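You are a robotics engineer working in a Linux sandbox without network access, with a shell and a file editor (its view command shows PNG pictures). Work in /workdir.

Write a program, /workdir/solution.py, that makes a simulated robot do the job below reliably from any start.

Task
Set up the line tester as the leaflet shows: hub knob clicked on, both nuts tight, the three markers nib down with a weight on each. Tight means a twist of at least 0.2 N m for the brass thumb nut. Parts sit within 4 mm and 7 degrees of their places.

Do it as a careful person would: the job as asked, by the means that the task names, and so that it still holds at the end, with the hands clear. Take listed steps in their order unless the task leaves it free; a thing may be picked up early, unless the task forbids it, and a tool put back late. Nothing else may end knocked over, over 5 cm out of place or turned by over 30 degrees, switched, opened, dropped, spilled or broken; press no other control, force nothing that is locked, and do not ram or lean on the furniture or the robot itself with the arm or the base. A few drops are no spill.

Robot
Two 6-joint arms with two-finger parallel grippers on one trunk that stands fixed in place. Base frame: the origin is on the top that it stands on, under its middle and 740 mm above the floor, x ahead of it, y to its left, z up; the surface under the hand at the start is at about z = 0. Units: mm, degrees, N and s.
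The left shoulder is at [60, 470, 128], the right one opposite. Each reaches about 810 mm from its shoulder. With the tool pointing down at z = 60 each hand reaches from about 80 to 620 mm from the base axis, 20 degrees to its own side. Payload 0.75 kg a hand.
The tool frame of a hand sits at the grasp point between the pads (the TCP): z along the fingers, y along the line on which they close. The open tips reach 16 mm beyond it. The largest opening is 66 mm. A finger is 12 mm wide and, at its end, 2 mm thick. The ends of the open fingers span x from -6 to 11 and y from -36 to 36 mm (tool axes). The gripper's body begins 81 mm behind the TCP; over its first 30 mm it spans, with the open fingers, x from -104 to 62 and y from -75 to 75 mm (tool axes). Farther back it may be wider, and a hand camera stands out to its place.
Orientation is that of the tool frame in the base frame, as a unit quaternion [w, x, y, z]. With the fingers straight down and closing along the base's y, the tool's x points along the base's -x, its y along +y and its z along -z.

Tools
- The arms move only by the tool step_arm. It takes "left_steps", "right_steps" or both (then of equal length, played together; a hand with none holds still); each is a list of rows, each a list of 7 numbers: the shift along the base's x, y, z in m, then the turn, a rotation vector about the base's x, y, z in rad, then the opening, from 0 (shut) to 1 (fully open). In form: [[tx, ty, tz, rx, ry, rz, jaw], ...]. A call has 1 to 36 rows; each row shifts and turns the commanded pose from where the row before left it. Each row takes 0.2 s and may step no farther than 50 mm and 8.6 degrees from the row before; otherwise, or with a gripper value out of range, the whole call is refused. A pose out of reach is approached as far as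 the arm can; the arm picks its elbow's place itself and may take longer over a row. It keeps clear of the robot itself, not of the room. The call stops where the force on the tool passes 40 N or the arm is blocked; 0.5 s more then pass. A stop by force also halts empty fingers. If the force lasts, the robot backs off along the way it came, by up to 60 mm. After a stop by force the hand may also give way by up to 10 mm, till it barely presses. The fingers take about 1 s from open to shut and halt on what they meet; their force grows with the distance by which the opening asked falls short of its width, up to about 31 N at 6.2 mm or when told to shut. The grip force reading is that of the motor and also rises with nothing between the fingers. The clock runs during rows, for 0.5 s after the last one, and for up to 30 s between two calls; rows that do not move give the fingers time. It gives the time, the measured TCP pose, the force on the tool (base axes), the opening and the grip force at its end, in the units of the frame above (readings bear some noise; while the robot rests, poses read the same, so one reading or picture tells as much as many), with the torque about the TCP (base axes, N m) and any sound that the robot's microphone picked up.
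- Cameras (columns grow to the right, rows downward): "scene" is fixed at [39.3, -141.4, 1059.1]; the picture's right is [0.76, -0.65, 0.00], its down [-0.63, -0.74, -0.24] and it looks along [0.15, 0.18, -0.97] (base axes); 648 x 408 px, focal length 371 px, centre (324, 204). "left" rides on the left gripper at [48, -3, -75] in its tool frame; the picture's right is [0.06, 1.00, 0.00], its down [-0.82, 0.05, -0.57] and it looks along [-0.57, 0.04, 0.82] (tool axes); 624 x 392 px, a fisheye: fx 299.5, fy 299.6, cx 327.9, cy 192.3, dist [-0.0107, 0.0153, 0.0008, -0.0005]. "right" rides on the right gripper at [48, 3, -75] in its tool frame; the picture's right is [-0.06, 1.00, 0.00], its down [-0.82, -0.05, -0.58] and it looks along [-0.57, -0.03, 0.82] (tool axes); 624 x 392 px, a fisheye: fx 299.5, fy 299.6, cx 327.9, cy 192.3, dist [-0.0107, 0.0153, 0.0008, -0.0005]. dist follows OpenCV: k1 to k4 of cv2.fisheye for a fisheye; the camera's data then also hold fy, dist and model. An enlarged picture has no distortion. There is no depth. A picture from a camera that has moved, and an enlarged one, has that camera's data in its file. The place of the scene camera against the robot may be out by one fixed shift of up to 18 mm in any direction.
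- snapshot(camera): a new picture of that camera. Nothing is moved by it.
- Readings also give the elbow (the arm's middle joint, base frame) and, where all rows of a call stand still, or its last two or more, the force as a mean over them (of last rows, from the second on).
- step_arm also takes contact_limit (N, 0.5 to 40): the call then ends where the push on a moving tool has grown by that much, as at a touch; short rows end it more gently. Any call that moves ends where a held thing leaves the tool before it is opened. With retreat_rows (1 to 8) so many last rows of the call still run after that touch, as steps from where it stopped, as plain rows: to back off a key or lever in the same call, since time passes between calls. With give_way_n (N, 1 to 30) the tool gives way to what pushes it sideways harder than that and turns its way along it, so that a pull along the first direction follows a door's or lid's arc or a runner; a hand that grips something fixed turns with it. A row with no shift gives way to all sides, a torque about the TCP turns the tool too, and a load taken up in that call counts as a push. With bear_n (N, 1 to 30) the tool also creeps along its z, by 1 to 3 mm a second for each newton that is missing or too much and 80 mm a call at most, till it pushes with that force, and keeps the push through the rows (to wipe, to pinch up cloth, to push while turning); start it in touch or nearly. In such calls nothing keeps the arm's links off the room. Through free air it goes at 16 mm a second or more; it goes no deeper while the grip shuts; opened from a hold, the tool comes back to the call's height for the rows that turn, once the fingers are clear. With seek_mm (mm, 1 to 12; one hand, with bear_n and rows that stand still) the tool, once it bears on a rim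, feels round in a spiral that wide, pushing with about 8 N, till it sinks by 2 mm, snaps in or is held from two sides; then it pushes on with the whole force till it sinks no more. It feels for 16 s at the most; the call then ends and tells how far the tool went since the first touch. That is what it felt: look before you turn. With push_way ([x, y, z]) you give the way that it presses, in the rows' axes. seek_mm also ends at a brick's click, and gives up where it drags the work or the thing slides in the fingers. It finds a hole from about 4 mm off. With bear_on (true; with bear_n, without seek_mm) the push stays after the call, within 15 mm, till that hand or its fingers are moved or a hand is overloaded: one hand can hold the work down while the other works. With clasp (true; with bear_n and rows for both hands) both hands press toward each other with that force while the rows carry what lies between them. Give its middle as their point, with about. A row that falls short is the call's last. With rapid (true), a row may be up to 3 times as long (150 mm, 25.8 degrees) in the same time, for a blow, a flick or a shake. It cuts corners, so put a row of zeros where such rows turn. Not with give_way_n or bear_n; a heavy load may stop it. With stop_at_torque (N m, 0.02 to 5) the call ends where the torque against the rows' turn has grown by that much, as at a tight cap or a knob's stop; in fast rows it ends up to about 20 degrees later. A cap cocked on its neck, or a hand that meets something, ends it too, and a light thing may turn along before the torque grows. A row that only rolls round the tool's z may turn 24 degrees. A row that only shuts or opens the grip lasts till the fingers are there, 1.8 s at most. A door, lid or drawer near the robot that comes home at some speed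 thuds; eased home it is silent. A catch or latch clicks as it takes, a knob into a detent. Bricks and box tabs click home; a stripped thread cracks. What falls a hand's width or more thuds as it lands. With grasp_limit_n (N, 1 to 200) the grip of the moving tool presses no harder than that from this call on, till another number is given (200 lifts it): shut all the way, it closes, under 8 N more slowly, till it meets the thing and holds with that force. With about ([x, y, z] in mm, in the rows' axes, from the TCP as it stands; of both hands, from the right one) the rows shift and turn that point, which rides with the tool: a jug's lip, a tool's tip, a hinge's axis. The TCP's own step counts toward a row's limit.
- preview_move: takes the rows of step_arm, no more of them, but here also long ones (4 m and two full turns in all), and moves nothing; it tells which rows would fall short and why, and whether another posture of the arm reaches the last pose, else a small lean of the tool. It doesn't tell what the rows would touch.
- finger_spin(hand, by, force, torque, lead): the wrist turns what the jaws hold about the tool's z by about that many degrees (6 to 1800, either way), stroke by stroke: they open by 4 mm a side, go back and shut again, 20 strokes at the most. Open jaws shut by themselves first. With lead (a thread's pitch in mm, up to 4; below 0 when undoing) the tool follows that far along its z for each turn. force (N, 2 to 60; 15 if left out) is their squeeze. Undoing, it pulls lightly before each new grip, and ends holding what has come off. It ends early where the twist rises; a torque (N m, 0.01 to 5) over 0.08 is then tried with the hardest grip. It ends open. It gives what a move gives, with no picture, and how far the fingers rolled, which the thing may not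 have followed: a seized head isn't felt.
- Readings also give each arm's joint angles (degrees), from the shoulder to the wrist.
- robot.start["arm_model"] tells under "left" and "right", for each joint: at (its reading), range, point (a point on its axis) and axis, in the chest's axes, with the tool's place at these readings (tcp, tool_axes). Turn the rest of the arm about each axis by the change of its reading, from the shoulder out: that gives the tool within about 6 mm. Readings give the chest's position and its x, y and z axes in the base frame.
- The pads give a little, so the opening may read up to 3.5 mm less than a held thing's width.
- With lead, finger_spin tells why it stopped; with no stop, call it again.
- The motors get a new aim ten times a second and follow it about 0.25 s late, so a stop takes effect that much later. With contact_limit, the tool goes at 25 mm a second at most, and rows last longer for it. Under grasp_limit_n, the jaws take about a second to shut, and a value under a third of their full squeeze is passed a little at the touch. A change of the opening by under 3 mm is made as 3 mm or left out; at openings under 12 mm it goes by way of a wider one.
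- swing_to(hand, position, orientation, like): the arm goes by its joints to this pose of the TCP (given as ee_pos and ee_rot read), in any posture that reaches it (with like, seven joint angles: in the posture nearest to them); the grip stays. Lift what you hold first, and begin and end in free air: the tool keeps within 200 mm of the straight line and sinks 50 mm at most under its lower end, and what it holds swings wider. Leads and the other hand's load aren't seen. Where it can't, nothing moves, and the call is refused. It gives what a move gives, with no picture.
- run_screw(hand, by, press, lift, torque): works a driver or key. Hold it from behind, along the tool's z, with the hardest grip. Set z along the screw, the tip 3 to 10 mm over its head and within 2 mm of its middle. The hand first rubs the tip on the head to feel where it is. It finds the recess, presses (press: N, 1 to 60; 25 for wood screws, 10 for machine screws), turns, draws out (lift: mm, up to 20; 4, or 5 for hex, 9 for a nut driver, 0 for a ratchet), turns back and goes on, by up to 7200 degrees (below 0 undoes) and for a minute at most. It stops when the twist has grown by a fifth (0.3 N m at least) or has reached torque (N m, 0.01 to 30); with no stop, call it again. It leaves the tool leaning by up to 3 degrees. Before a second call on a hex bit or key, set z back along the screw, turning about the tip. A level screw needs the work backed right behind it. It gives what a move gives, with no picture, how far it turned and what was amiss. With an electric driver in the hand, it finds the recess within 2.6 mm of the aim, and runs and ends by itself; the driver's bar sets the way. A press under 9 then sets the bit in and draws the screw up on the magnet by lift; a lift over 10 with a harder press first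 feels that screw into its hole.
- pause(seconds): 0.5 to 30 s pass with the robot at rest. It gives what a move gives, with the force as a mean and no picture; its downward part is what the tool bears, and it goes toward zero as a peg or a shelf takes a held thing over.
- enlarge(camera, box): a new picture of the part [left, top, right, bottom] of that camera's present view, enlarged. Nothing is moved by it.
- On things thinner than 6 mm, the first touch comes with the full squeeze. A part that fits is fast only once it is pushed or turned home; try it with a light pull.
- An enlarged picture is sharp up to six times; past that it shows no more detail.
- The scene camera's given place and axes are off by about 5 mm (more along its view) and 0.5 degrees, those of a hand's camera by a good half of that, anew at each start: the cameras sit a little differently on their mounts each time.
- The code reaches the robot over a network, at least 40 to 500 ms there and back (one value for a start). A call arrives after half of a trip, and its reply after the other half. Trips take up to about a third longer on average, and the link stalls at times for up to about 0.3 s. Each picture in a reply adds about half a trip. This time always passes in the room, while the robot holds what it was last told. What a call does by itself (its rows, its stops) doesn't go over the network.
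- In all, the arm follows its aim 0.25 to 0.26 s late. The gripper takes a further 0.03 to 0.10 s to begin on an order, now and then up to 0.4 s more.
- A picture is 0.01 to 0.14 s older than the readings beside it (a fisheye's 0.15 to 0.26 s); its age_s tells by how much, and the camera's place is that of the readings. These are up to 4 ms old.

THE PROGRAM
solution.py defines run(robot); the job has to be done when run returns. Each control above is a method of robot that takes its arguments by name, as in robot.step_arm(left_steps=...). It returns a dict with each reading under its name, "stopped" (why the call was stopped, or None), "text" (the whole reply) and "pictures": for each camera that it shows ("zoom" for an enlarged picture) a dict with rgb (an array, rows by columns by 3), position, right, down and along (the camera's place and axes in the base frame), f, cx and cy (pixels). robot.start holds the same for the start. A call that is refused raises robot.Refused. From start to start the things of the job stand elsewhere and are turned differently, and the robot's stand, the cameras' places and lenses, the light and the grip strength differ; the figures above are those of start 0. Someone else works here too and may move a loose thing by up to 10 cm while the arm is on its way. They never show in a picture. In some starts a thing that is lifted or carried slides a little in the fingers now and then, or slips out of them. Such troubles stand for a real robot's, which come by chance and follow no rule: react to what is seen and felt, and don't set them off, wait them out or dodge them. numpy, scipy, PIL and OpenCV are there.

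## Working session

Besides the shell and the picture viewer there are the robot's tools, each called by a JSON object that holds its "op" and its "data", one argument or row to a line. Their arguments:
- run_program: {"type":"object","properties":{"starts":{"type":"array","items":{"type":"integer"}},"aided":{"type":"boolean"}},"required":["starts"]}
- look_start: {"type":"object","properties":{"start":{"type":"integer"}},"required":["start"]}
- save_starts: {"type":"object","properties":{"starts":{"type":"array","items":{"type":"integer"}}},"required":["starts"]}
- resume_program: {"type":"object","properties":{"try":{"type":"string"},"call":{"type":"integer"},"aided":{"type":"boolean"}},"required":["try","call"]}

Start 0 reads:
time: 0.0
left_ee_pos: [350.3, 41.7, 220.1]
left_ee_rot: [-0.004, 0.003, 1.0, 0.007]
left_wrist_force: [-0.3, -0.7, 0.3]
left_ft_torque: [-0.06, -0.01, 0.01]
left_grip_width: 66.1
left_grip_force: 0.1
left_joint angles: [55.9, 39.9, 0.0, 30.7, 0.0, 110.5, 55.6]
left_elbow: [193.0, 273.1, 320.1]
right_ee_pos: [316.1, -273.7, 298.6]
right_ee_rot: [-0.006, -0.001, 1.0, -0.005]
right_wrist_force: [0.4, 0.1, 0.1]
right_ft_torque: [0.02, -0.01, 0.02]
right_grip_width: 66.1
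right_grip_force: 0.1
right_joint angles: [37.5, -5.0, 0.0, 82.3, 0.0, 103.7, 37.3]
right_elbow: [86.1, -450.1, 432.0]
chest position: [0.1, 0.1, 128.0]
chest axes: [[1.0, 0.0004, 0.0], [-0.0004, 1.0, 0.0], [0.0, 0.0, 1.0]]
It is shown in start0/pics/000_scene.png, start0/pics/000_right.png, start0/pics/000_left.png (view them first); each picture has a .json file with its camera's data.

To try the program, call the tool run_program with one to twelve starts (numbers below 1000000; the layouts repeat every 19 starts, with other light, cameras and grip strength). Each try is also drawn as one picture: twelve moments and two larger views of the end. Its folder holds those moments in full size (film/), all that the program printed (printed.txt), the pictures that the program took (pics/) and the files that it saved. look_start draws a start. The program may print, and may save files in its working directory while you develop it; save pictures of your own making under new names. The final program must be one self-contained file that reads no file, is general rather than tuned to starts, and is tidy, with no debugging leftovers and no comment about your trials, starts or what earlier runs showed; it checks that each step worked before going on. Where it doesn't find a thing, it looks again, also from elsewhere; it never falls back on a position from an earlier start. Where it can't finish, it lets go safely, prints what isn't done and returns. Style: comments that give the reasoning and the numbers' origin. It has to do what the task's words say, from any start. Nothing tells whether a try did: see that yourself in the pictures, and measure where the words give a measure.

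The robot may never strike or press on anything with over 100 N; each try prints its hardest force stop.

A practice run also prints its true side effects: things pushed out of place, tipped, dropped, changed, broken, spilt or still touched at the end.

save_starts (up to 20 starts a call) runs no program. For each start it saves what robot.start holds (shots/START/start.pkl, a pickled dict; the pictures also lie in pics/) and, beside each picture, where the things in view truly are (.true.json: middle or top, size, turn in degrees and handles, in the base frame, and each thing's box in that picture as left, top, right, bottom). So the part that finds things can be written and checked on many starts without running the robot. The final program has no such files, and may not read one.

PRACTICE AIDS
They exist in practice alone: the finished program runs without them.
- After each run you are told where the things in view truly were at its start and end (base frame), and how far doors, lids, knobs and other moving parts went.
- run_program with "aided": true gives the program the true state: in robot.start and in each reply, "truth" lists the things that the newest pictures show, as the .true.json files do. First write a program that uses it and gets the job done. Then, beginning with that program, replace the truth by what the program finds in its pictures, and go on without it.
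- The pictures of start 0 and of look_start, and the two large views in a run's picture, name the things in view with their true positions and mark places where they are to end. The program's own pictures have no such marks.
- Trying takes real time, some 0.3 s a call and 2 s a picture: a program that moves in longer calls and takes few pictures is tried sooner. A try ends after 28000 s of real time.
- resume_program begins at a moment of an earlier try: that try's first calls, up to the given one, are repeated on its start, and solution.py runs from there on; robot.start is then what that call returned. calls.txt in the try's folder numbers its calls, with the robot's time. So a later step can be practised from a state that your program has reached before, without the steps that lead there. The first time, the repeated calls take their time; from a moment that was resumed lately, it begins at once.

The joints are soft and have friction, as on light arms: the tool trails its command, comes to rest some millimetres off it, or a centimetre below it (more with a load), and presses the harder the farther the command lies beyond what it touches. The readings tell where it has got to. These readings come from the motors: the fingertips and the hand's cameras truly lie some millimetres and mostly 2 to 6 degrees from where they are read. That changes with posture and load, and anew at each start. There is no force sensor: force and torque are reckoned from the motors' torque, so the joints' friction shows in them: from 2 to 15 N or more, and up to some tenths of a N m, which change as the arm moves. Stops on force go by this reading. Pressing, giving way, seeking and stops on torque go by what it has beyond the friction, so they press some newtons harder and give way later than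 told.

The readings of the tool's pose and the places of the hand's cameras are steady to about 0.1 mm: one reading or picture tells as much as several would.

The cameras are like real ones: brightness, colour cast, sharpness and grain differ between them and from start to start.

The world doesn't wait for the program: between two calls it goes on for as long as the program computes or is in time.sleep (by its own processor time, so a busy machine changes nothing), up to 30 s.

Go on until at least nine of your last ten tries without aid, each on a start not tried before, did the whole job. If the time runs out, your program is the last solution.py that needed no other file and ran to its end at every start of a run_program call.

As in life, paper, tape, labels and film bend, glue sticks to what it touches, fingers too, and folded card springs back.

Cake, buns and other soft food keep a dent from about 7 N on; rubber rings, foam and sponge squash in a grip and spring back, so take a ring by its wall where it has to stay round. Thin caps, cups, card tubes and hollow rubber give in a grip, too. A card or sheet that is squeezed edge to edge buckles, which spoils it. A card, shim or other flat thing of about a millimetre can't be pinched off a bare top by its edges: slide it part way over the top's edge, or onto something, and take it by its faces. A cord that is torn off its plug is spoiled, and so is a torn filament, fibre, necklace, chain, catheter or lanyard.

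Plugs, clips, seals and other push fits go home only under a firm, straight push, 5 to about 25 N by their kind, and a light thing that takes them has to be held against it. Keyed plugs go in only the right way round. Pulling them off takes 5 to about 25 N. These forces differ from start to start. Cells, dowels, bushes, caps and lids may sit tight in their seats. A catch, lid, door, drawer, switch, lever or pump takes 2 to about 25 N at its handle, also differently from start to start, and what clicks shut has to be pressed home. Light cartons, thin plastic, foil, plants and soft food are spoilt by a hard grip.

```bash
cd /workdir; ls -laR . | head -50; cat start0/pics/*.json; nproc; free -g; python3 -V; pip list 2>/dev/null | head -60
```

```text
.:
total 16
drwxr-xr-x  4 agent agent 4096 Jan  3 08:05 .
drwxr-xr-x 22 root  root  4096 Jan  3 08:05 ..
drwxr-xr-x  2 agent agent 4096 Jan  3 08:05 pics
drwxr-xr-x  3 agent agent 4096 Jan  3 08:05 start0

./pics:
total 8
drwxr-xr-x 2 agent agent 4096 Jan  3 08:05 .
drwxr-xr-x 4 agent agent 4096 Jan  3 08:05 ..

./start0:
total 12
drwxr-xr-x 3 agent agent 4096 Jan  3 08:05 .
drwxr-xr-x 4 agent agent 4096 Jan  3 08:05 ..
drwxr-xr-x 2 agent agent 4096 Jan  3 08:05 pics

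./start0/pics:
total 1016
drwxr-xr-x 2 agent agent   4096 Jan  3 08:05 .
drwxr-xr-x 3 agent agent   4096 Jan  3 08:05 ..
-rw-r--r-- 1 agent agent    270 Jan  1  1970 000_left.json
-rw-r--r-- 1 agent agent 356557 Jan  1  1970 000_left.png
-rw-r--r-- 1 agent agent    275 Jan  1  1970 000_right.json
-rw-r--r-- 1 agent agent 268509 Jan  1  1970 000_right.png
-rw-r--r-- 1 agent agent    196 Jan  1  1970 000_scene.json
-rw-r--r-- 1 agent agent 388501 Jan  1  1970 000_scene.png
{"position": [302.9, 37.7, 295.4], "right": [-0.055, 0.9984, 0.0143], "down": [0.8223, 0.0372, 0.5677], "along": [0.5663, 0.0431, -0.8231], "f": 299.5, "cx": 327.9, "cy": 192.3, "fy": 299.6, "dist": [-0.0107, 0.0153, 0.0008, -0.0005], "model": "fisheye", "age_s": 0.253}{"position": [269.4, -269.9, 375.3], "right": [0.0576, 0.9983, -0.0117], "down": [0.8237, -0.0409, 0.5656], "along": [0.5641, -0.0422, -0.8246], "f": 299.5, "cx": 327.9, "cy": 192.3, "fy": 299.6, "dist": [-0.0107, 0.0153, 0.0008, -0.0005], "model": "fisheye", "age_s": 0.228}{"position": [39.3, -141.4, 1059.1], "right": [0.7634, -0.6459, 0.0], "down": [-0.6277, -0.7418, -0.2361], "along": [0.1525, 0.1803, -0.9717], "f": 370.7, "cx": 324.0, "cy": 204.0, "age_s": 0.076}2
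               total        used        free      shared  buff/cache   available
Mem:               3           0           3           0           0           3
Swap:              0           0           0
Python 3.13.15
```

View /workdir/start0/pics/000_scene.png

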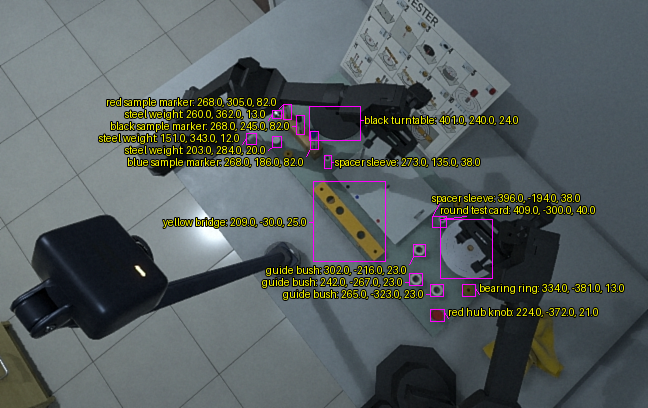

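View /workdir/start0/pics/000_right.png

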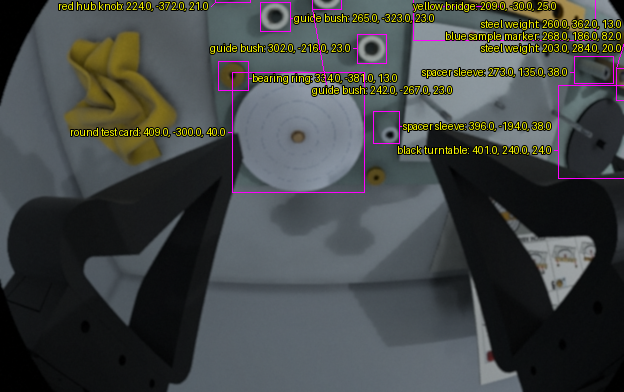

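View /workdir/start0/pics/000_left.png

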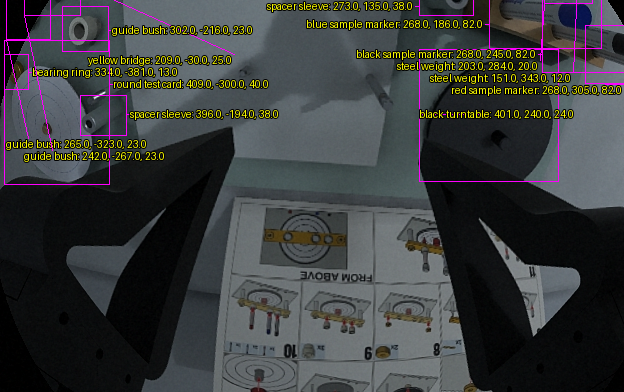

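{"op": "save_starts", "data": {
  "starts": [0,1,2,3,4,5,6,7,8,9,10,11,12,13,14,15,16,17,18]
}}

```text
shots/0: start.pkl, pics/000_scene.true.json, pics/000_right.true.json, pics/000_left.true.json
shots/1: start.pkl, pics/000_scene.true.json, pics/000_right.true.json, pics/000_left.true.json
shots/2: start.pkl, pics/000_scene.true.json, pics/000_right.true.json, pics/000_left.true.json
shots/3: start.pkl, pics/000_scene.true.json, pics/000_right.true.json, pics/000_left.true.json
shots/4: start.pkl, pics/000_scene.true.json, pics/000_right.true.json, pics/000_left.true.json
shots/5: start.pkl, pics/000_scene.true.json, pics/000_right.true.json, pics/000_left.true.json
shots/6: start.pkl, pics/000_scene.true.json, pics/000_right.true.json, pics/000_left.true.json
shots/7: start.pkl, 
shots/8: start.pkl, pics/000_scene.true.json, pics/000_right.true.json, pics/000_left.true.json
shots/9: start.pkl, pics/000_scene.true.json, pics/000_right.true.json, pics/000_left.true.json
shots/10: start.pkl, pics/000_scene.true.json, pics/000_right.true.json, pics/000_left.true.json
shots/11: start.pkl, pics/000_scene.true.json, pics/000_right.true.json, pics/000_left.true.json
shots/12: start.pkl, pics/000_scene.true.json, pics/000_right.true.json, pics/000_left.true.json
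shots/13: start.pkl, pics/000_scene.true.json, pics/000_right.true.json, pics/000_left.true.json
shots/14: start.pkl, pics/000_scene.true.json, pics/000_right.true.json, pics/000_left.true.json
shots/15: start.pkl, pics/000_scene.true.json, pics/000_right.true.json, pics/000_left.true.json
shots/16: start.pkl, pics/000_scene.true.json, pics/000_right.true.json, pics/000_left.true.json
shots/17: start.pkl, pics/000_scene.true.json, pics/000_right.true.json, pics/000_left.true.json
shots/18: start.pkl, pics/000_scene.true.json, pics/000_right.true.json, pics/000_left.true.json
```

```bash
cd /workdir; ls -la shots/0 shots/0/pics shots/7 shots/7/pics; cat shots/0/pics/000_scene.true.json; echo; cat shots/0/pics/000_right.true.json; python3 -c "
import pickle
d=pickle.load(open('shots/0/start.pkl','rb'))
for k,v in d.items():
    if k!='pictures': print(k,v)
for k,v in d['pictures'].items():
    print(k,{a:(b if a!='rgb' else b.shape) for a,b in v.items()})
import numpy, scipy, cv2, PIL
print(numpy.__version__, scipy.__version__, cv2.__version__, PIL.__version__)
"; python3 -m pip list 2>/dev/null; which gcc g++ cc; lscpu | head -40
```

```text
shots/0:
total 2228
drwxr-xr-x  3 agent agent    4096 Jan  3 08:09 .
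drwxr-xr-x 21 agent agent    4096 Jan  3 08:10 ..
drwxr-xr-x  2 agent agent    4096 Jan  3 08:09 pics
-rw-r--r--  1 agent agent 2265658 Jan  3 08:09 start.pkl

shots/0/pics:
total 996
drwxr-xr-x 2 agent agent   4096 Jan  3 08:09 .
drwxr-xr-x 3 agent agent   4096 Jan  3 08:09 ..
-rw-r--r-- 1 agent agent    270 Jan  1  1970 000_left.json
-rw-r--r-- 1 agent agent 347899 Jan  1  1970 000_left.png
-rw-r--r-- 1 agent agent   2663 Jan  1  1970 000_left.true.json
-rw-r--r-- 1 agent agent    275 Jan  1  1970 000_right.json
-rw-r--r-- 1 agent agent 256917 Jan  1  1970 000_right.png
-rw-r--r-- 1 agent agent   2643 Jan  1  1970 000_right.true.json
-rw-r--r-- 1 agent agent    196 Jan  1  1970 000_scene.json
-rw-r--r-- 1 agent agent 378222 Jan  1  1970 000_scene.png
-rw-r--r-- 1 agent agent   2751 Jan  1  1970 000_scene.true.json

shots/7:
total 2228
drwxr-xr-x  3 agent agent    4096 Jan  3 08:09 .
drwxr-xr-x 21 agent agent    4096 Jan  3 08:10 ..
drwxr-xr-x  2 agent agent    4096 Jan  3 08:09 pics
-rw-r--r--  1 agent agent 2265660 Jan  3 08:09 start.pkl

shots/7/pics:
total 1040
drwxr-xr-x 2 agent agent   4096 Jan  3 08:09 .
drwxr-xr-x 3 agent agent   4096 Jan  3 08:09 ..
-rw-r--r-- 1 agent agent    271 Jan  1  1970 000_left.json
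-rw-r--r-- 1 agent agent 292051 Jan  1  1970 000_left.png
-rw-r--r-- 1 agent agent    274 Jan  1  1970 000_right.json
-rw-r--r-- 1 agent agent 341244 Jan  1  1970 000_right.png
-rw-r--r-- 1 agent agent    197 Jan  1  1970 000_scene.json
-rw-r--r-- 1 agent agent 402303 Jan  1  1970 000_scene.png
{"time_s": 0.0, "things": [{"name": "bearing ring", "centre": [334.0, -381.0, 13.0], "size": [32.0, 32.0, 8.0], "yaw": -11.0, "tilt": 0, "foot_top_z": [9.0, 17.0], "box": [462, 284, 475, 296]}, {"name": "black turntable", "centre": [401.0, 240.0, 24.0], "size": [170.0, 170.0, 30.0], "yaw": -90.0, "tilt": 0, "foot_top_z": [9.0, 39.0], "box": [309, 106, 360, 140]}, {"name": "round test card", "centre": [409.0, -300.0, 40.0], "size": [160.0, 160.0, 2.0], "yaw": -90.0, "tilt": 0, "foot_top_z": [39.0, 41.0], "box": [440, 219, 492, 278]}, {"name": "spacer sleeve", "centre": [273.0, 135.0, 38.0], "size": [20.0, 20.0, 58.0], "yaw": 64.0, "tilt": 0, "foot_top_z": [9.0, 67.0], "box": [324, 155, 331, 168]}, {"name": "spacer sleeve", "centre": [396.0, -194.0, 38.0], "size": [20.0, 20.0, 58.0], "yaw": -177.0, "tilt": 0, "foot_top_z": [9.0, 67.0], "box": [432, 216, 446, 227]}, {"name": "yellow bridge", "centre": [209.0, -30.0, 25.0], "size": [260.0, 40.0, 12.0], "yaw": -90.0, "tilt": 0, "foot_top_z": [19.0, 31.0], "box": [313, 181, 385, 261]}, {"name": "guide bush", "centre": [265.0, -323.0, 23.0], "size": [30.0, 30.0, 28.0], "yaw": 3.0, "tilt": 0, "foot_top_z": [9.0, 37.0], "box": [430, 284, 443, 296]}, {"name": "black sample marker", "centre": [268.0, 245.0, 82.0], "size": [16.0, 16.0, 138.0], "yaw": -90.0, "tilt": 179, "foot_top_z": [13.0, 151.0], "box": [296, 115, 304, 134]}, {"name": "steel weight", "centre": [203.0, 284.0, 20.0], "size": [25.0, 25.0, 22.0], "yaw": -105.0, "tilt": 0, "foot_top_z":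 [9.0, 31.0], "box": [272, 136, 281, 147]}, {"name": "guide bush", "centre": [302.0, -216.0, 23.0], "size": [30.0, 30.0, 28.0], "yaw": 174.0, "tilt": 0, "foot_top_z": [9.0, 37.0], "box": [413, 244, 425, 256]}, {"name": "blue sample marker", "centre": [268.0, 186.0, 82.0], "size": [16.0, 16.0, 138.0], "yaw": -90.0, "tilt": 179, "foot_top_z": [13.0, 151.0], "box": [310, 131, 318, 149]}, {"name": "steel weight", "centre": [151.0, 343.0, 12.0], "size": [25.0, 25.0, 22.0], "yaw": -88.0, "tilt": 90, "foot_top_z": [-2.0, 27.0], "box": [246, 133, 256, 144]}, {"name": "guide bush", "centre": [242.0, -267.0, 23.0], "size": [30.0, 30.0, 28.0], "yaw": -123.0, "tilt": 0, "foot_top_z": [9.0, 37.0], "box": [409, 273, 422, 285]}, {"name": "red sample marker", "centre": [268.0, 305.0, 82.0], "size": [16.0, 16.0, 138.0], "yaw": -90.0, "tilt": 179, "foot_top_z": [13.0, 151.0], "box": [283, 104, 291, 119]}, {"name": "steel weight", "centre": [260.0, 362.0, 13.0], "size": [25.0, 25.0, 22.0], "yaw": 178.0, "tilt": 90, "foot_top_z": [0.0, 25.0], "box": [272, 110, 281, 118]}, {"name": "red hub knob", "centre": [224.0, -372.0, 21.0], "size": [28.0, 28.0, 24.0], "yaw": -117.0, "tilt": 0, "foot_top_z": [9.0, 33.0], "box": [430, 309, 444, 321]}]}
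{"time_s": 0.0, "things": [{"name": "bearing ring", "centre": [334.0, -381.0, 13.0], "size": [32.0, 32.0, 8.0], "yaw": -11.0, "tilt": 0, "foot_top_z": [9.0, 17.0], "box": [218, 61, 248, 90]}, {"name": "black turntable", "centre": [401.0, 240.0, 24.0], "size": [170.0, 170.0, 30.0], "yaw": -90.0, "tilt": 0, "foot_top_z": [9.0, 39.0], "box": [558, 85, 629, 178]}, {"name": "round test card", "centre": [409.0, -300.0, 40.0], "size": [160.0, 160.0, 2.0], "yaw": -90.0, "tilt": 0, "foot_top_z": [39.0, 41.0], "box": [232, 72, 364, 192]}, {"name": "spacer sleeve", "centre": [273.0, 135.0, 38.0], "size": [20.0, 20.0, 58.0], "yaw": 64.0, "tilt": 0, "foot_top_z": [9.0, 67.0], "box": [574, 56, 613, 83]}, {"name": "spacer sleeve", "centre": [396.0, -194.0, 38.0], "size": [20.0, 20.0, 58.0], "yaw": -177.0, "tilt": 0, "foot_top_z": [9.0, 67.0], "box": [373, 111, 399, 143]}, {"name": "yellow bridge", "centre": [209.0, -30.0, 25.0], "size": [260.0, 40.0, 12.0], "yaw": -90.0, "tilt": 0, "foot_top_z": [19.0, 31.0], "box": [413, -42, 595, 40]}, {"name": "guide bush", "centre": [265.0, -323.0, 23.0], "size": [30.0, 30.0, 28.0], "yaw": 3.0, "tilt": 0, "foot_top_z": [9.0, 37.0], "box": [260, 2, 290, 31]}, {"name": "black sample marker", "centre": [268.0, 245.0, 82.0], "size": [16.0, 16.0, 138.0], "yaw": -90.0, "tilt": 179, "foot_top_z": [13.0, 151.0]}, {"name": "steel weight", "centre": [203.0, 284.0, 20.0], "size": [25.0, 25.0, 22.0], "yaw": -105.0, "tilt": 0, "foot_top_z": [9.0, 31.0], "box": [627, 32, 651, 60]}, {"name": "guide bush", "centre": [302.0, -216.0, 23.0], "size": [30.0, 30.0, 28.0], "yaw": 174.0, "tilt": 0, "foot_top_z": [9.0, 37.0], "box": [357, 34, 386, 63]}, {"name": "blue sample marker", "centre": [268.0, 186.0, 82.0], "size": [16.0, 16.0, 138.0], "yaw": -90.0, "tilt": 179, "foot_top_z":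 [13.0, 151.0], "box": [616, 68, 664, 100]}, {"name": "steel weight", "centre": [151.0, 343.0, 12.0], "size": [25.0, 25.0, 22.0], "yaw": -88.0, "tilt": 90, "foot_top_z": [-2.0, 27.0]}, {"name": "guide bush", "centre": [242.0, -267.0, 23.0], "size": [30.0, 30.0, 28.0], "yaw": -123.0, "tilt": 0, "foot_top_z": [9.0, 37.0], "box": [312, -18, 341, 9]}, {"name": "red sample marker", "centre": [268.0, 305.0, 82.0], "size": [16.0, 16.0, 138.0], "yaw": -90.0, "tilt": 179, "foot_top_z": [13.0, 151.0]}, {"name": "steel weight", "centre": [260.0, 362.0, 13.0], "size": [25.0, 25.0, 22.0], "yaw": 178.0, "tilt": 90, "foot_top_z": [0.0, 25.0], "box": [645, 75, 653, 80]}, {"name": "red hub knob", "centre": [224.0, -372.0, 21.0], "size": [28.0, 28.0, 24.0], "yaw": -117.0, "tilt": 0, "foot_top_z": [9.0, 33.0], "box": [215, -29, 250, 2]}]}stopped None
text time: 0.0
left_ee_pos: [350.3, 41.7, 220.1]
left_ee_rot: [-0.004, 0.003, 1.0, 0.007]
left_wrist_force: [-0.3, -0.7, 0.3]
left_ft_torque: [-0.06, -0.01, 0.01]
left_grip_width: 66.1
left_grip_force: 0.1
left_joint angles: [55.9, 39.9, 0.0, 30.7, 0.0, 110.5, 55.6]
left_elbow: [193.0, 273.1, 320.1]
right_ee_pos: [316.1, -273.7, 298.6]
right_ee_rot: [-0.006, -0.001, 1.0, -0.005]
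right_wrist_force: [0.4, 0.1, 0.1]
right_ft_torque: [0.02, -0.01, 0.02]
right_grip_width: 66.1
right_grip_force: 0.1
right_joint angles: [37.5, -5.0, 0.0, 82.3, 0.0, 103.7, 37.3]
right_elbow: [86.1, -450.1, 432.0]
chest position: [0.1, 0.1, 128.0]
chest axes: [[1.0, 0.0004, 0.0], [-0.0004, 1.0, 0.0], [0.0, 0.0, 1.0]]
time 0.0
left_ee_pos [350.3, 41.7, 220.1]
left_ee_rot [-0.004, 0.003, 1.0, 0.007]
left_wrist_force [-0.3, -0.7, 0.3]
left_ft_torque [-0.06, -0.01, 0.01]
left_grip_width 66.1
left_grip_force 0.1
left_joint angles [55.9, 39.9, 0.0, 30.7, 0.0, 110.5, 55.6]
left_elbow [193.0, 273.1, 320.1]
right_ee_pos [316.1, -273.7, 298.6]
right_ee_rot [-0.006, -0.001, 1.0, -0.005]
right_wrist_force [0.4, 0.1, 0.1]
right_ft_torque [0.02, -0.01, 0.02]
right_grip_width 66.1
right_grip_force 0.1
right_joint angles [37.5, -5.0, 0.0, 82.3, 0.0, 103.7, 37.3]
right_elbow [86.1, -450.1, 432.0]
chest position [0.1, 0.1, 128.0]
chest axes [[1.0, 0.0004, 0.0], [-0.0004, 1.0, 0.0], [0.0, 0.0, 1.0]]
arm_model {'left': {'at': [55.88, 39.86, 0.0, 30.71, 0.0, 110.45, 55.55], 'range': [[-175.0, 175.0], [-104.0, 70.0], [0.0, 0.0], [2.0, 178.0], [-175.0, 175.0], [-105.0, 126.0], [-175.0, 175.0]], 'point': [[60.0, 470.0, -48.0], [60.0, 470.0, 0.0], [60.0, 470.0, 0.0], [193.5, 273.0, 192.2], [299.3, 116.8, 258.7], [352.1, 38.8, 292.0], [351.1, 40.3, 187.3]], 'axis': [[0.0, 0.0, -1.0], [0.8279, 0.5609, 0.0], [0.0, 0.0, 0.0], [0.8279, 0.5609, 0.0], [-0.5289, 0.7807, -0.3327], [0.8279, 0.5609, 0.0], [0.01, -0.0148, 0.9998]], 'slides': [False, False, False, False, False, False, False], 'tcp': [350.2, 41.7, 92.3], 'tool_axes': [[-0.9999, 0.0049, 0.0092], [0.0051, 0.9999, 0.0147], [-0.0092, 0.0148, -0.9998]]}, 'right': {'at': [37.5, -5.0, 0.0, 82.27, -0.02, 103.67, 37.35], 'range': [[-175.0, 175.0], [-104.0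, 70.0], [0.0, 0.0], [2.0, 178.0], [-175.0, 175.0], [-105.0, 126.0], [-175.0, 175.0]], 'point': [[60.0, -470.0, -48.0], [60.0, -470.0, 0.0], [60.0, -470.0, 0.0], [86.3, -449.8, 304.1], [241.1, -331.1, 348.2], [318.5, -271.7, 370.2], [317.1, -272.8, 265.5]], 'axis': [[0.0, 0.0, 1.0], [-0.6087, 0.7934, 0.0], [0.0, 0.0, 0.0], [-0.6087, 0.7934, 0.0], [0.7739, 0.5938, 0.2204], [-0.6087, 0.7934, -0.0003], [-0.0129, -0.0102, -0.9999]], 'slides': [False, False, False, False, False, False, False], 'tcp': [316.0, -273.7, 170.5], 'tool_axes': [[-0.9999, -0.0018, 0.0121], [-0.0019, 0.9999, -0.0102], [-0.0121, -0.0102, -0.9999]]}}
scene {'position': array([  39.3, -141.4, 1059.1]), 'right': array([ 0.7634, -0.6459,  0.    ]), 'down': array([-0.6277, -0.7418, -0.2361]), 'along': array([ 0.1525,  0.1803, -0.9717]), 'f': 370.7, 'cx': 324.0, 'cy': 204.0, 'age_s': 0.076, 'rgb': (408, 648, 3)}
right {'position': array([ 269.4, -269.9,  375.3]), 'right': array([ 0.0576,  0.9983, -0.0117]), 'down': array([ 0.8237, -0.0409,  0.5656]), 'along': array([ 0.5641, -0.0422, -0.8246]), 'f': 299.5, 'cx': 327.9, 'cy': 192.3, 'fy': 299.6, 'dist': array([-0.0107,  0.0153,  0.0008, -0.0005]), 'model': 'fisheye', 'age_s': 0.228, 'rgb': (392, 624, 3)}
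left {'position': array([302.9,  37.7, 295.4]), 'right': array([-0.055 ,  0.9984,  0.0143]), 'down': array([0.8223, 0.0372, 0.5677]), 'along': array([ 0.5663,  0.0431, -0.8231]), 'f': 299.5, 'cx': 327.9, 'cy': 192.3, 'fy': 299.6, 'dist': array([-0.0107,  0.0153,  0.0008, -0.0005]), 'model': 'fisheye', 'age_s': 0.253, 'rgb': (392, 624, 3)}
2.3.5 1.16.1 4.12.0 12.3.0which: no gcc in (/usr/local/sbin:/usr/local/bin:/usr/sbin:/usr/bin:/sbin:/bin)
which: no g++ in (/usr/local/sbin:/usr/local/bin:/usr/sbin:/usr/bin:/sbin:/bin)
which: no cc in (/usr/local/sbin:/usr/local/bin:/usr/sbin:/usr/bin:/sbin:/bin)
bash: lscpu: command not found
```

```bash
cd /workdir; mkdir -p tmp; cat > tmp/mont.py <<'E'
import sys, cv2, numpy as np
def mont(files, cols, out, scale=1.0, gain=1.0, label=True):
    ims=[]
    for f in files:
        im=cv2.imread(f) if isinstance(f,str) else f
        if scale!=1: im=cv2.resize(im,None,fx=scale,fy=scale,interpolation=cv2.INTER_CUBIC if scale>1 else cv2.INTER_AREA)
        if gain!=1: im=np.clip(im.astype(float)*gain,0,255).astype(np.uint8)
        if label and isinstance(f,str): cv2.putText(im,'/'.join(f.split('/')[-3:]),(4,14),0,0.45,(0,255,255),1)
        ims.append(im)
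    h=max(i.shape[0] for i in ims); w=max(i.shape[1] for i in ims)
    rows=(len(ims)+cols-1)//cols
    M=np.zeros((rows*h,cols*w,3),np.uint8)
    for k,i in enumerate(ims):
        M[k//cols*h:k//cols*h+i.shape[0],k%cols*w:k%cols*w+i.shape[1]]=i
    cv2.imwrite(out,M)
if __name__=='__main__':
    mont(sys.argv[5:],int(sys.argv[2]),sys.argv[1],float(sys.argv[3]),float(sys.argv[4]))
E
python3 tmp/mont.py tmp/m1.png 3 1 1.3 shots/{0,1,2,3,4,5,6,7,8}/pics/000_scene.png
python3 tmp/mont.py tmp/m2.png 3 1 1.3 shots/{9,10,11,12,13,14,15,16,17}/pics/000_scene.png
python3 - <<'E'
import json,glob
for s in range(19):
    th={}
    for f in glob.glob(f'shots/{s}/pics/*.true.json'):
        for t in json.load(open(f))['things']:
            th[(t['name'],tuple(t.get('centre',t.get('top',[]))))]=t
    print('---',s)
    for k in sorted(th):
        t=th[k]; print('  ',{a:b for a,b in t.items() if a!='box'}.values())
    if s==3: break
E
```

```text
--- 0
   dict_values(['bearing ring', [334.0, -381.0, 13.0], [32.0, 32.0, 8.0], -11.0, 0, [9.0, 17.0]])
   dict_values(['black sample marker', [268.0, 245.0, 82.0], [16.0, 16.0, 138.0], -90.0, 179, [13.0, 151.0]])
   dict_values(['black turntable', [401.0, 240.0, 24.0], [170.0, 170.0, 30.0], -90.0, 0, [9.0, 39.0]])
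   dict_values(['blue sample marker', [268.0, 186.0, 82.0], [16.0, 16.0, 138.0], -90.0, 179, [13.0, 151.0]])
   dict_values(['guide bush', [242.0, -267.0, 23.0], [30.0, 30.0, 28.0], -123.0, 0, [9.0, 37.0]])
   dict_values(['guide bush', [265.0, -323.0, 23.0], [30.0, 30.0, 28.0], 3.0, 0, [9.0, 37.0]])
   dict_values(['guide bush', [302.0, -216.0, 23.0], [30.0, 30.0, 28.0], 174.0, 0, [9.0, 37.0]])
   dict_values(['red hub knob', [224.0, -372.0, 21.0], [28.0, 28.0, 24.0], -117.0, 0, [9.0, 33.0]])
   dict_values(['red sample marker', [268.0, 305.0, 82.0], [16.0, 16.0, 138.0], -90.0, 179, [13.0, 151.0]])
   dict_values(['round test card', [409.0, -300.0, 40.0], [160.0, 160.0, 2.0], -90.0, 0, [39.0, 41.0]])
   dict_values(['spacer sleeve', [273.0, 135.0, 38.0], [20.0, 20.0, 58.0], 64.0, 0, [9.0, 67.0]])
   dict_values(['spacer sleeve', [396.0, -194.0, 38.0], [20.0, 20.0, 58.0], -177.0, 0, [9.0, 67.0]])
   dict_values(['steel weight', [151.0, 343.0, 12.0], [25.0, 25.0, 22.0], -88.0, 90, [-2.0, 27.0]])
   dict_values(['steel weight', [203.0, 284.0, 20.0], [25.0, 25.0, 22.0], -105.0, 0, [9.0, 31.0]])
   dict_values(['steel weight', [260.0, 362.0, 13.0], [25.0, 25.0, 22.0], 178.0, 90, [0.0, 25.0]])
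   dict_values(['yellow bridge', [209.0, -30.0, 25.0], [260.0, 40.0, 12.0], -90.0, 0, [19.0, 31.0]])
--- 1
   dict_values(['bearing ring', [320.0, -419.0, 10.0], [32.0, 32.0, 8.0], -15.0, 23, [-2.0, 21.0]])
   dict_values(['black sample marker', [268.0, 245.0, 82.0], [16.0, 16.0, 138.0], -90.0, 179, [13.0, 151.0]])
   dict_values(['black turntable', [401.0, 240.0, 24.0], [170.0, 170.0, 30.0], -90.0, 0, [9.0, 39.0]])
   dict_values(['blue sample marker', [268.0, 186.0, 82.0], [16.0, 16.0, 138.0], -90.0, 179, [13.0, 151.0]])
   dict_values(['guide bush', [187.0, -228.0, 23.0], [30.0, 30.0, 28.0], -15.0, 0, [9.0, 37.0]])
   dict_values(['guide bush', [244.0, -323.0, 23.0], [30.0, 30.0, 28.0], -161.0, 0, [9.0, 37.0]])
   dict_values(['guide bush', [418.0, -397.0, 23.0], [30.0, 30.0, 28.0], 171.0, 0, [9.0, 37.0]])
   dict_values(['red hub knob', [227.0, -401.0, 21.0], [28.0, 28.0, 24.0], 144.0, 0, [9.0, 33.0]])
   dict_values(['red sample marker', [268.0, 305.0, 82.0], [16.0, 16.0, 138.0], -90.0, 179, [13.0, 151.0]])
   dict_values(['round test card', [409.0, -300.0, 40.0], [160.0, 160.0, 2.0], -90.0, 0, [39.0, 41.0]])
   dict_values(['spacer sleeve', [273.0, -235.0, 38.0], [20.0, 20.0, 58.0], 14.0, 0, [9.0, 67.0]])
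   dict_values(['spacer sleeve', [487.0, -32.0, 38.0], [20.0, 20.0, 58.0], -162.0, 0, [9.0, 67.0]])
   dict_values(['steel weight', [201.0, 144.0, 20.0], [25.0, 25.0, 22.0], -164.0, 0, [9.0, 31.0]])
   dict_values(['steel weight', [213.0, 291.0, 20.0], [25.0, 25.0, 22.0], -134.0, 0, [9.0, 31.0]])
   dict_values(['steel weight', [396.0, 396.0, 11.0], [25.0, 25.0, 22.0], 49.0, 0, [0.0, 22.0]])
   dict_values(['yellow bridge', [209.0, -30.0, 25.0], [260.0, 40.0, 12.0], -90.0, 0, [19.0, 31.0]])
--- 2
   dict_values(['bearing ring', [268.0, -309.0, 13.0], [32.0, 32.0, 8.0], 71.0, 0, [9.0, 17.0]])
   dict_values(['black sample marker', [268.0, 245.0, 82.0], [16.0, 16.0, 138.0], -90.0, 179, [13.0, 151.0]])
   dict_values(['black turntable', [401.0, 240.0, 24.0], [170.0, 170.0, 30.0], -90.0, 0, [9.0, 39.0]])
   dict_values(['blue sample marker', [268.0, 185.0, 82.0], [16.0, 16.0, 138.0], -90.0, 179, [13.0, 151.0]])
   dict_values(['guide bush', [103.0, -222.0, 14.0], [30.0, 30.0, 28.0], -95.0, 180, [0.0, 28.0]])
   dict_values(['guide bush', [257.0, -390.0, 23.0], [30.0, 30.0, 28.0], 84.0, 0, [9.0, 37.0]])
   dict_values(['guide bush', [362.0, -213.0, 23.0], [30.0, 30.0, 28.0], 3.0, 0, [9.0, 37.0]])
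   dict_values(['red hub knob', [214.0, -375.0, 21.0], [28.0, 28.0, 24.0], -90.0, 0, [9.0, 33.0]])
   dict_values(['red sample marker', [268.0, 305.0, 82.0], [16.0, 16.0, 138.0], -90.0, 179, [13.0, 151.0]])
   dict_values(['round test card', [409.0, -300.0, 40.0], [160.0, 160.0, 2.0], -90.0, 0, [39.0, 41.0]])
   dict_values(['spacer sleeve', [301.0, -228.0, 38.0], [20.0, 20.0, 58.0], -77.0, 0, [9.0, 67.0]])
   dict_values(['spacer sleeve', [371.0, -439.0, 10.0], [20.0, 20.0, 58.0], -2.0, 90, [-3.0, 22.0]])
   dict_values(['steel weight', [179.0, 368.0, 12.0], [25.0, 25.0, 22.0], -155.0, 90, [-5.0, 30.0]])
   dict_values(['steel weight', [210.0, 198.0, 20.0], [25.0, 25.0, 22.0], -154.0, 0, [9.0, 31.0]])
   dict_values(['steel weight', [245.0, 343.0, 20.0], [25.0, 25.0, 22.0], 123.0, 0, [9.0, 31.0]])
   dict_values(['yellow bridge', [209.0, -30.0, 25.0], [260.0, 40.0, 12.0], -90.0, 0, [19.0, 31.0]])
--- 3
   dict_values(['bearing ring', [508.0, -143.0, 10.0], [32.0, 32.0, 8.0], -84.0, 22, [-1.0, 20.0]])
   dict_values(['black sample marker', [268.0, 245.0, 82.0], [16.0, 16.0, 138.0], -90.0, 179, [13.0, 151.0]])
   dict_values(['black turntable', [401.0, 240.0, 24.0], [170.0, 170.0, 30.0], -90.0, 0, [9.0, 39.0]])
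   dict_values(['blue sample marker', [268.0, 185.0, 82.0], [16.0, 16.0, 138.0], -90.0, 179, [13.0, 151.0]])
   dict_values(['guide bush', [214.0, -262.0, 23.0], [30.0, 30.0, 28.0], -90.0, 0, [9.0, 37.0]])
   dict_values(['guide bush', [224.0, -313.0, 23.0], [30.0, 30.0, 28.0], -63.0, 0, [9.0, 37.0]])
   dict_values(['guide bush', [570.0, -222.0, 14.0], [30.0, 30.0, 28.0], 78.0, 180, [0.0, 28.0]])
   dict_values(['red hub knob', [283.0, -379.0, 21.0], [28.0, 28.0, 24.0], 146.0, 0, [9.0, 33.0]])
   dict_values(['red sample marker', [268.0, 305.0, 82.0], [16.0, 16.0, 138.0], -90.0, 179, [13.0, 151.0]])
   dict_values(['round test card', [409.0, -300.0, 40.0], [160.0, 160.0, 2.0], -90.0, 0, [39.0, 41.0]])
   dict_values(['spacer sleeve', [230.0, -442.0, 10.0], [20.0, 20.0, 58.0], -175.0, 90, [-1.0, 21.0]])
   dict_values(['spacer sleeve', [279.0, -205.0, 38.0], [20.0, 20.0, 58.0], -90.0, 0, [9.0, 67.0]])
   dict_values(['steel weight', [207.0, 374.0, 12.0], [25.0, 25.0, 22.0], -6.0, 90, [-2.0, 27.0]])
   dict_values(['steel weight', [216.0, 218.0, 20.0], [25.0, 25.0, 22.0], -107.0, 0, [9.0, 31.0]])
   dict_values(['steel weight', [274.0, 346.0, 20.0], [25.0, 25.0, 22.0], 116.0, 0, [9.0, 31.0]])
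   dict_values(['yellow bridge', [209.0, -30.0, 25.0], [260.0, 40.0, 12.0], -90.0, 0, [19.0, 31.0]])
```

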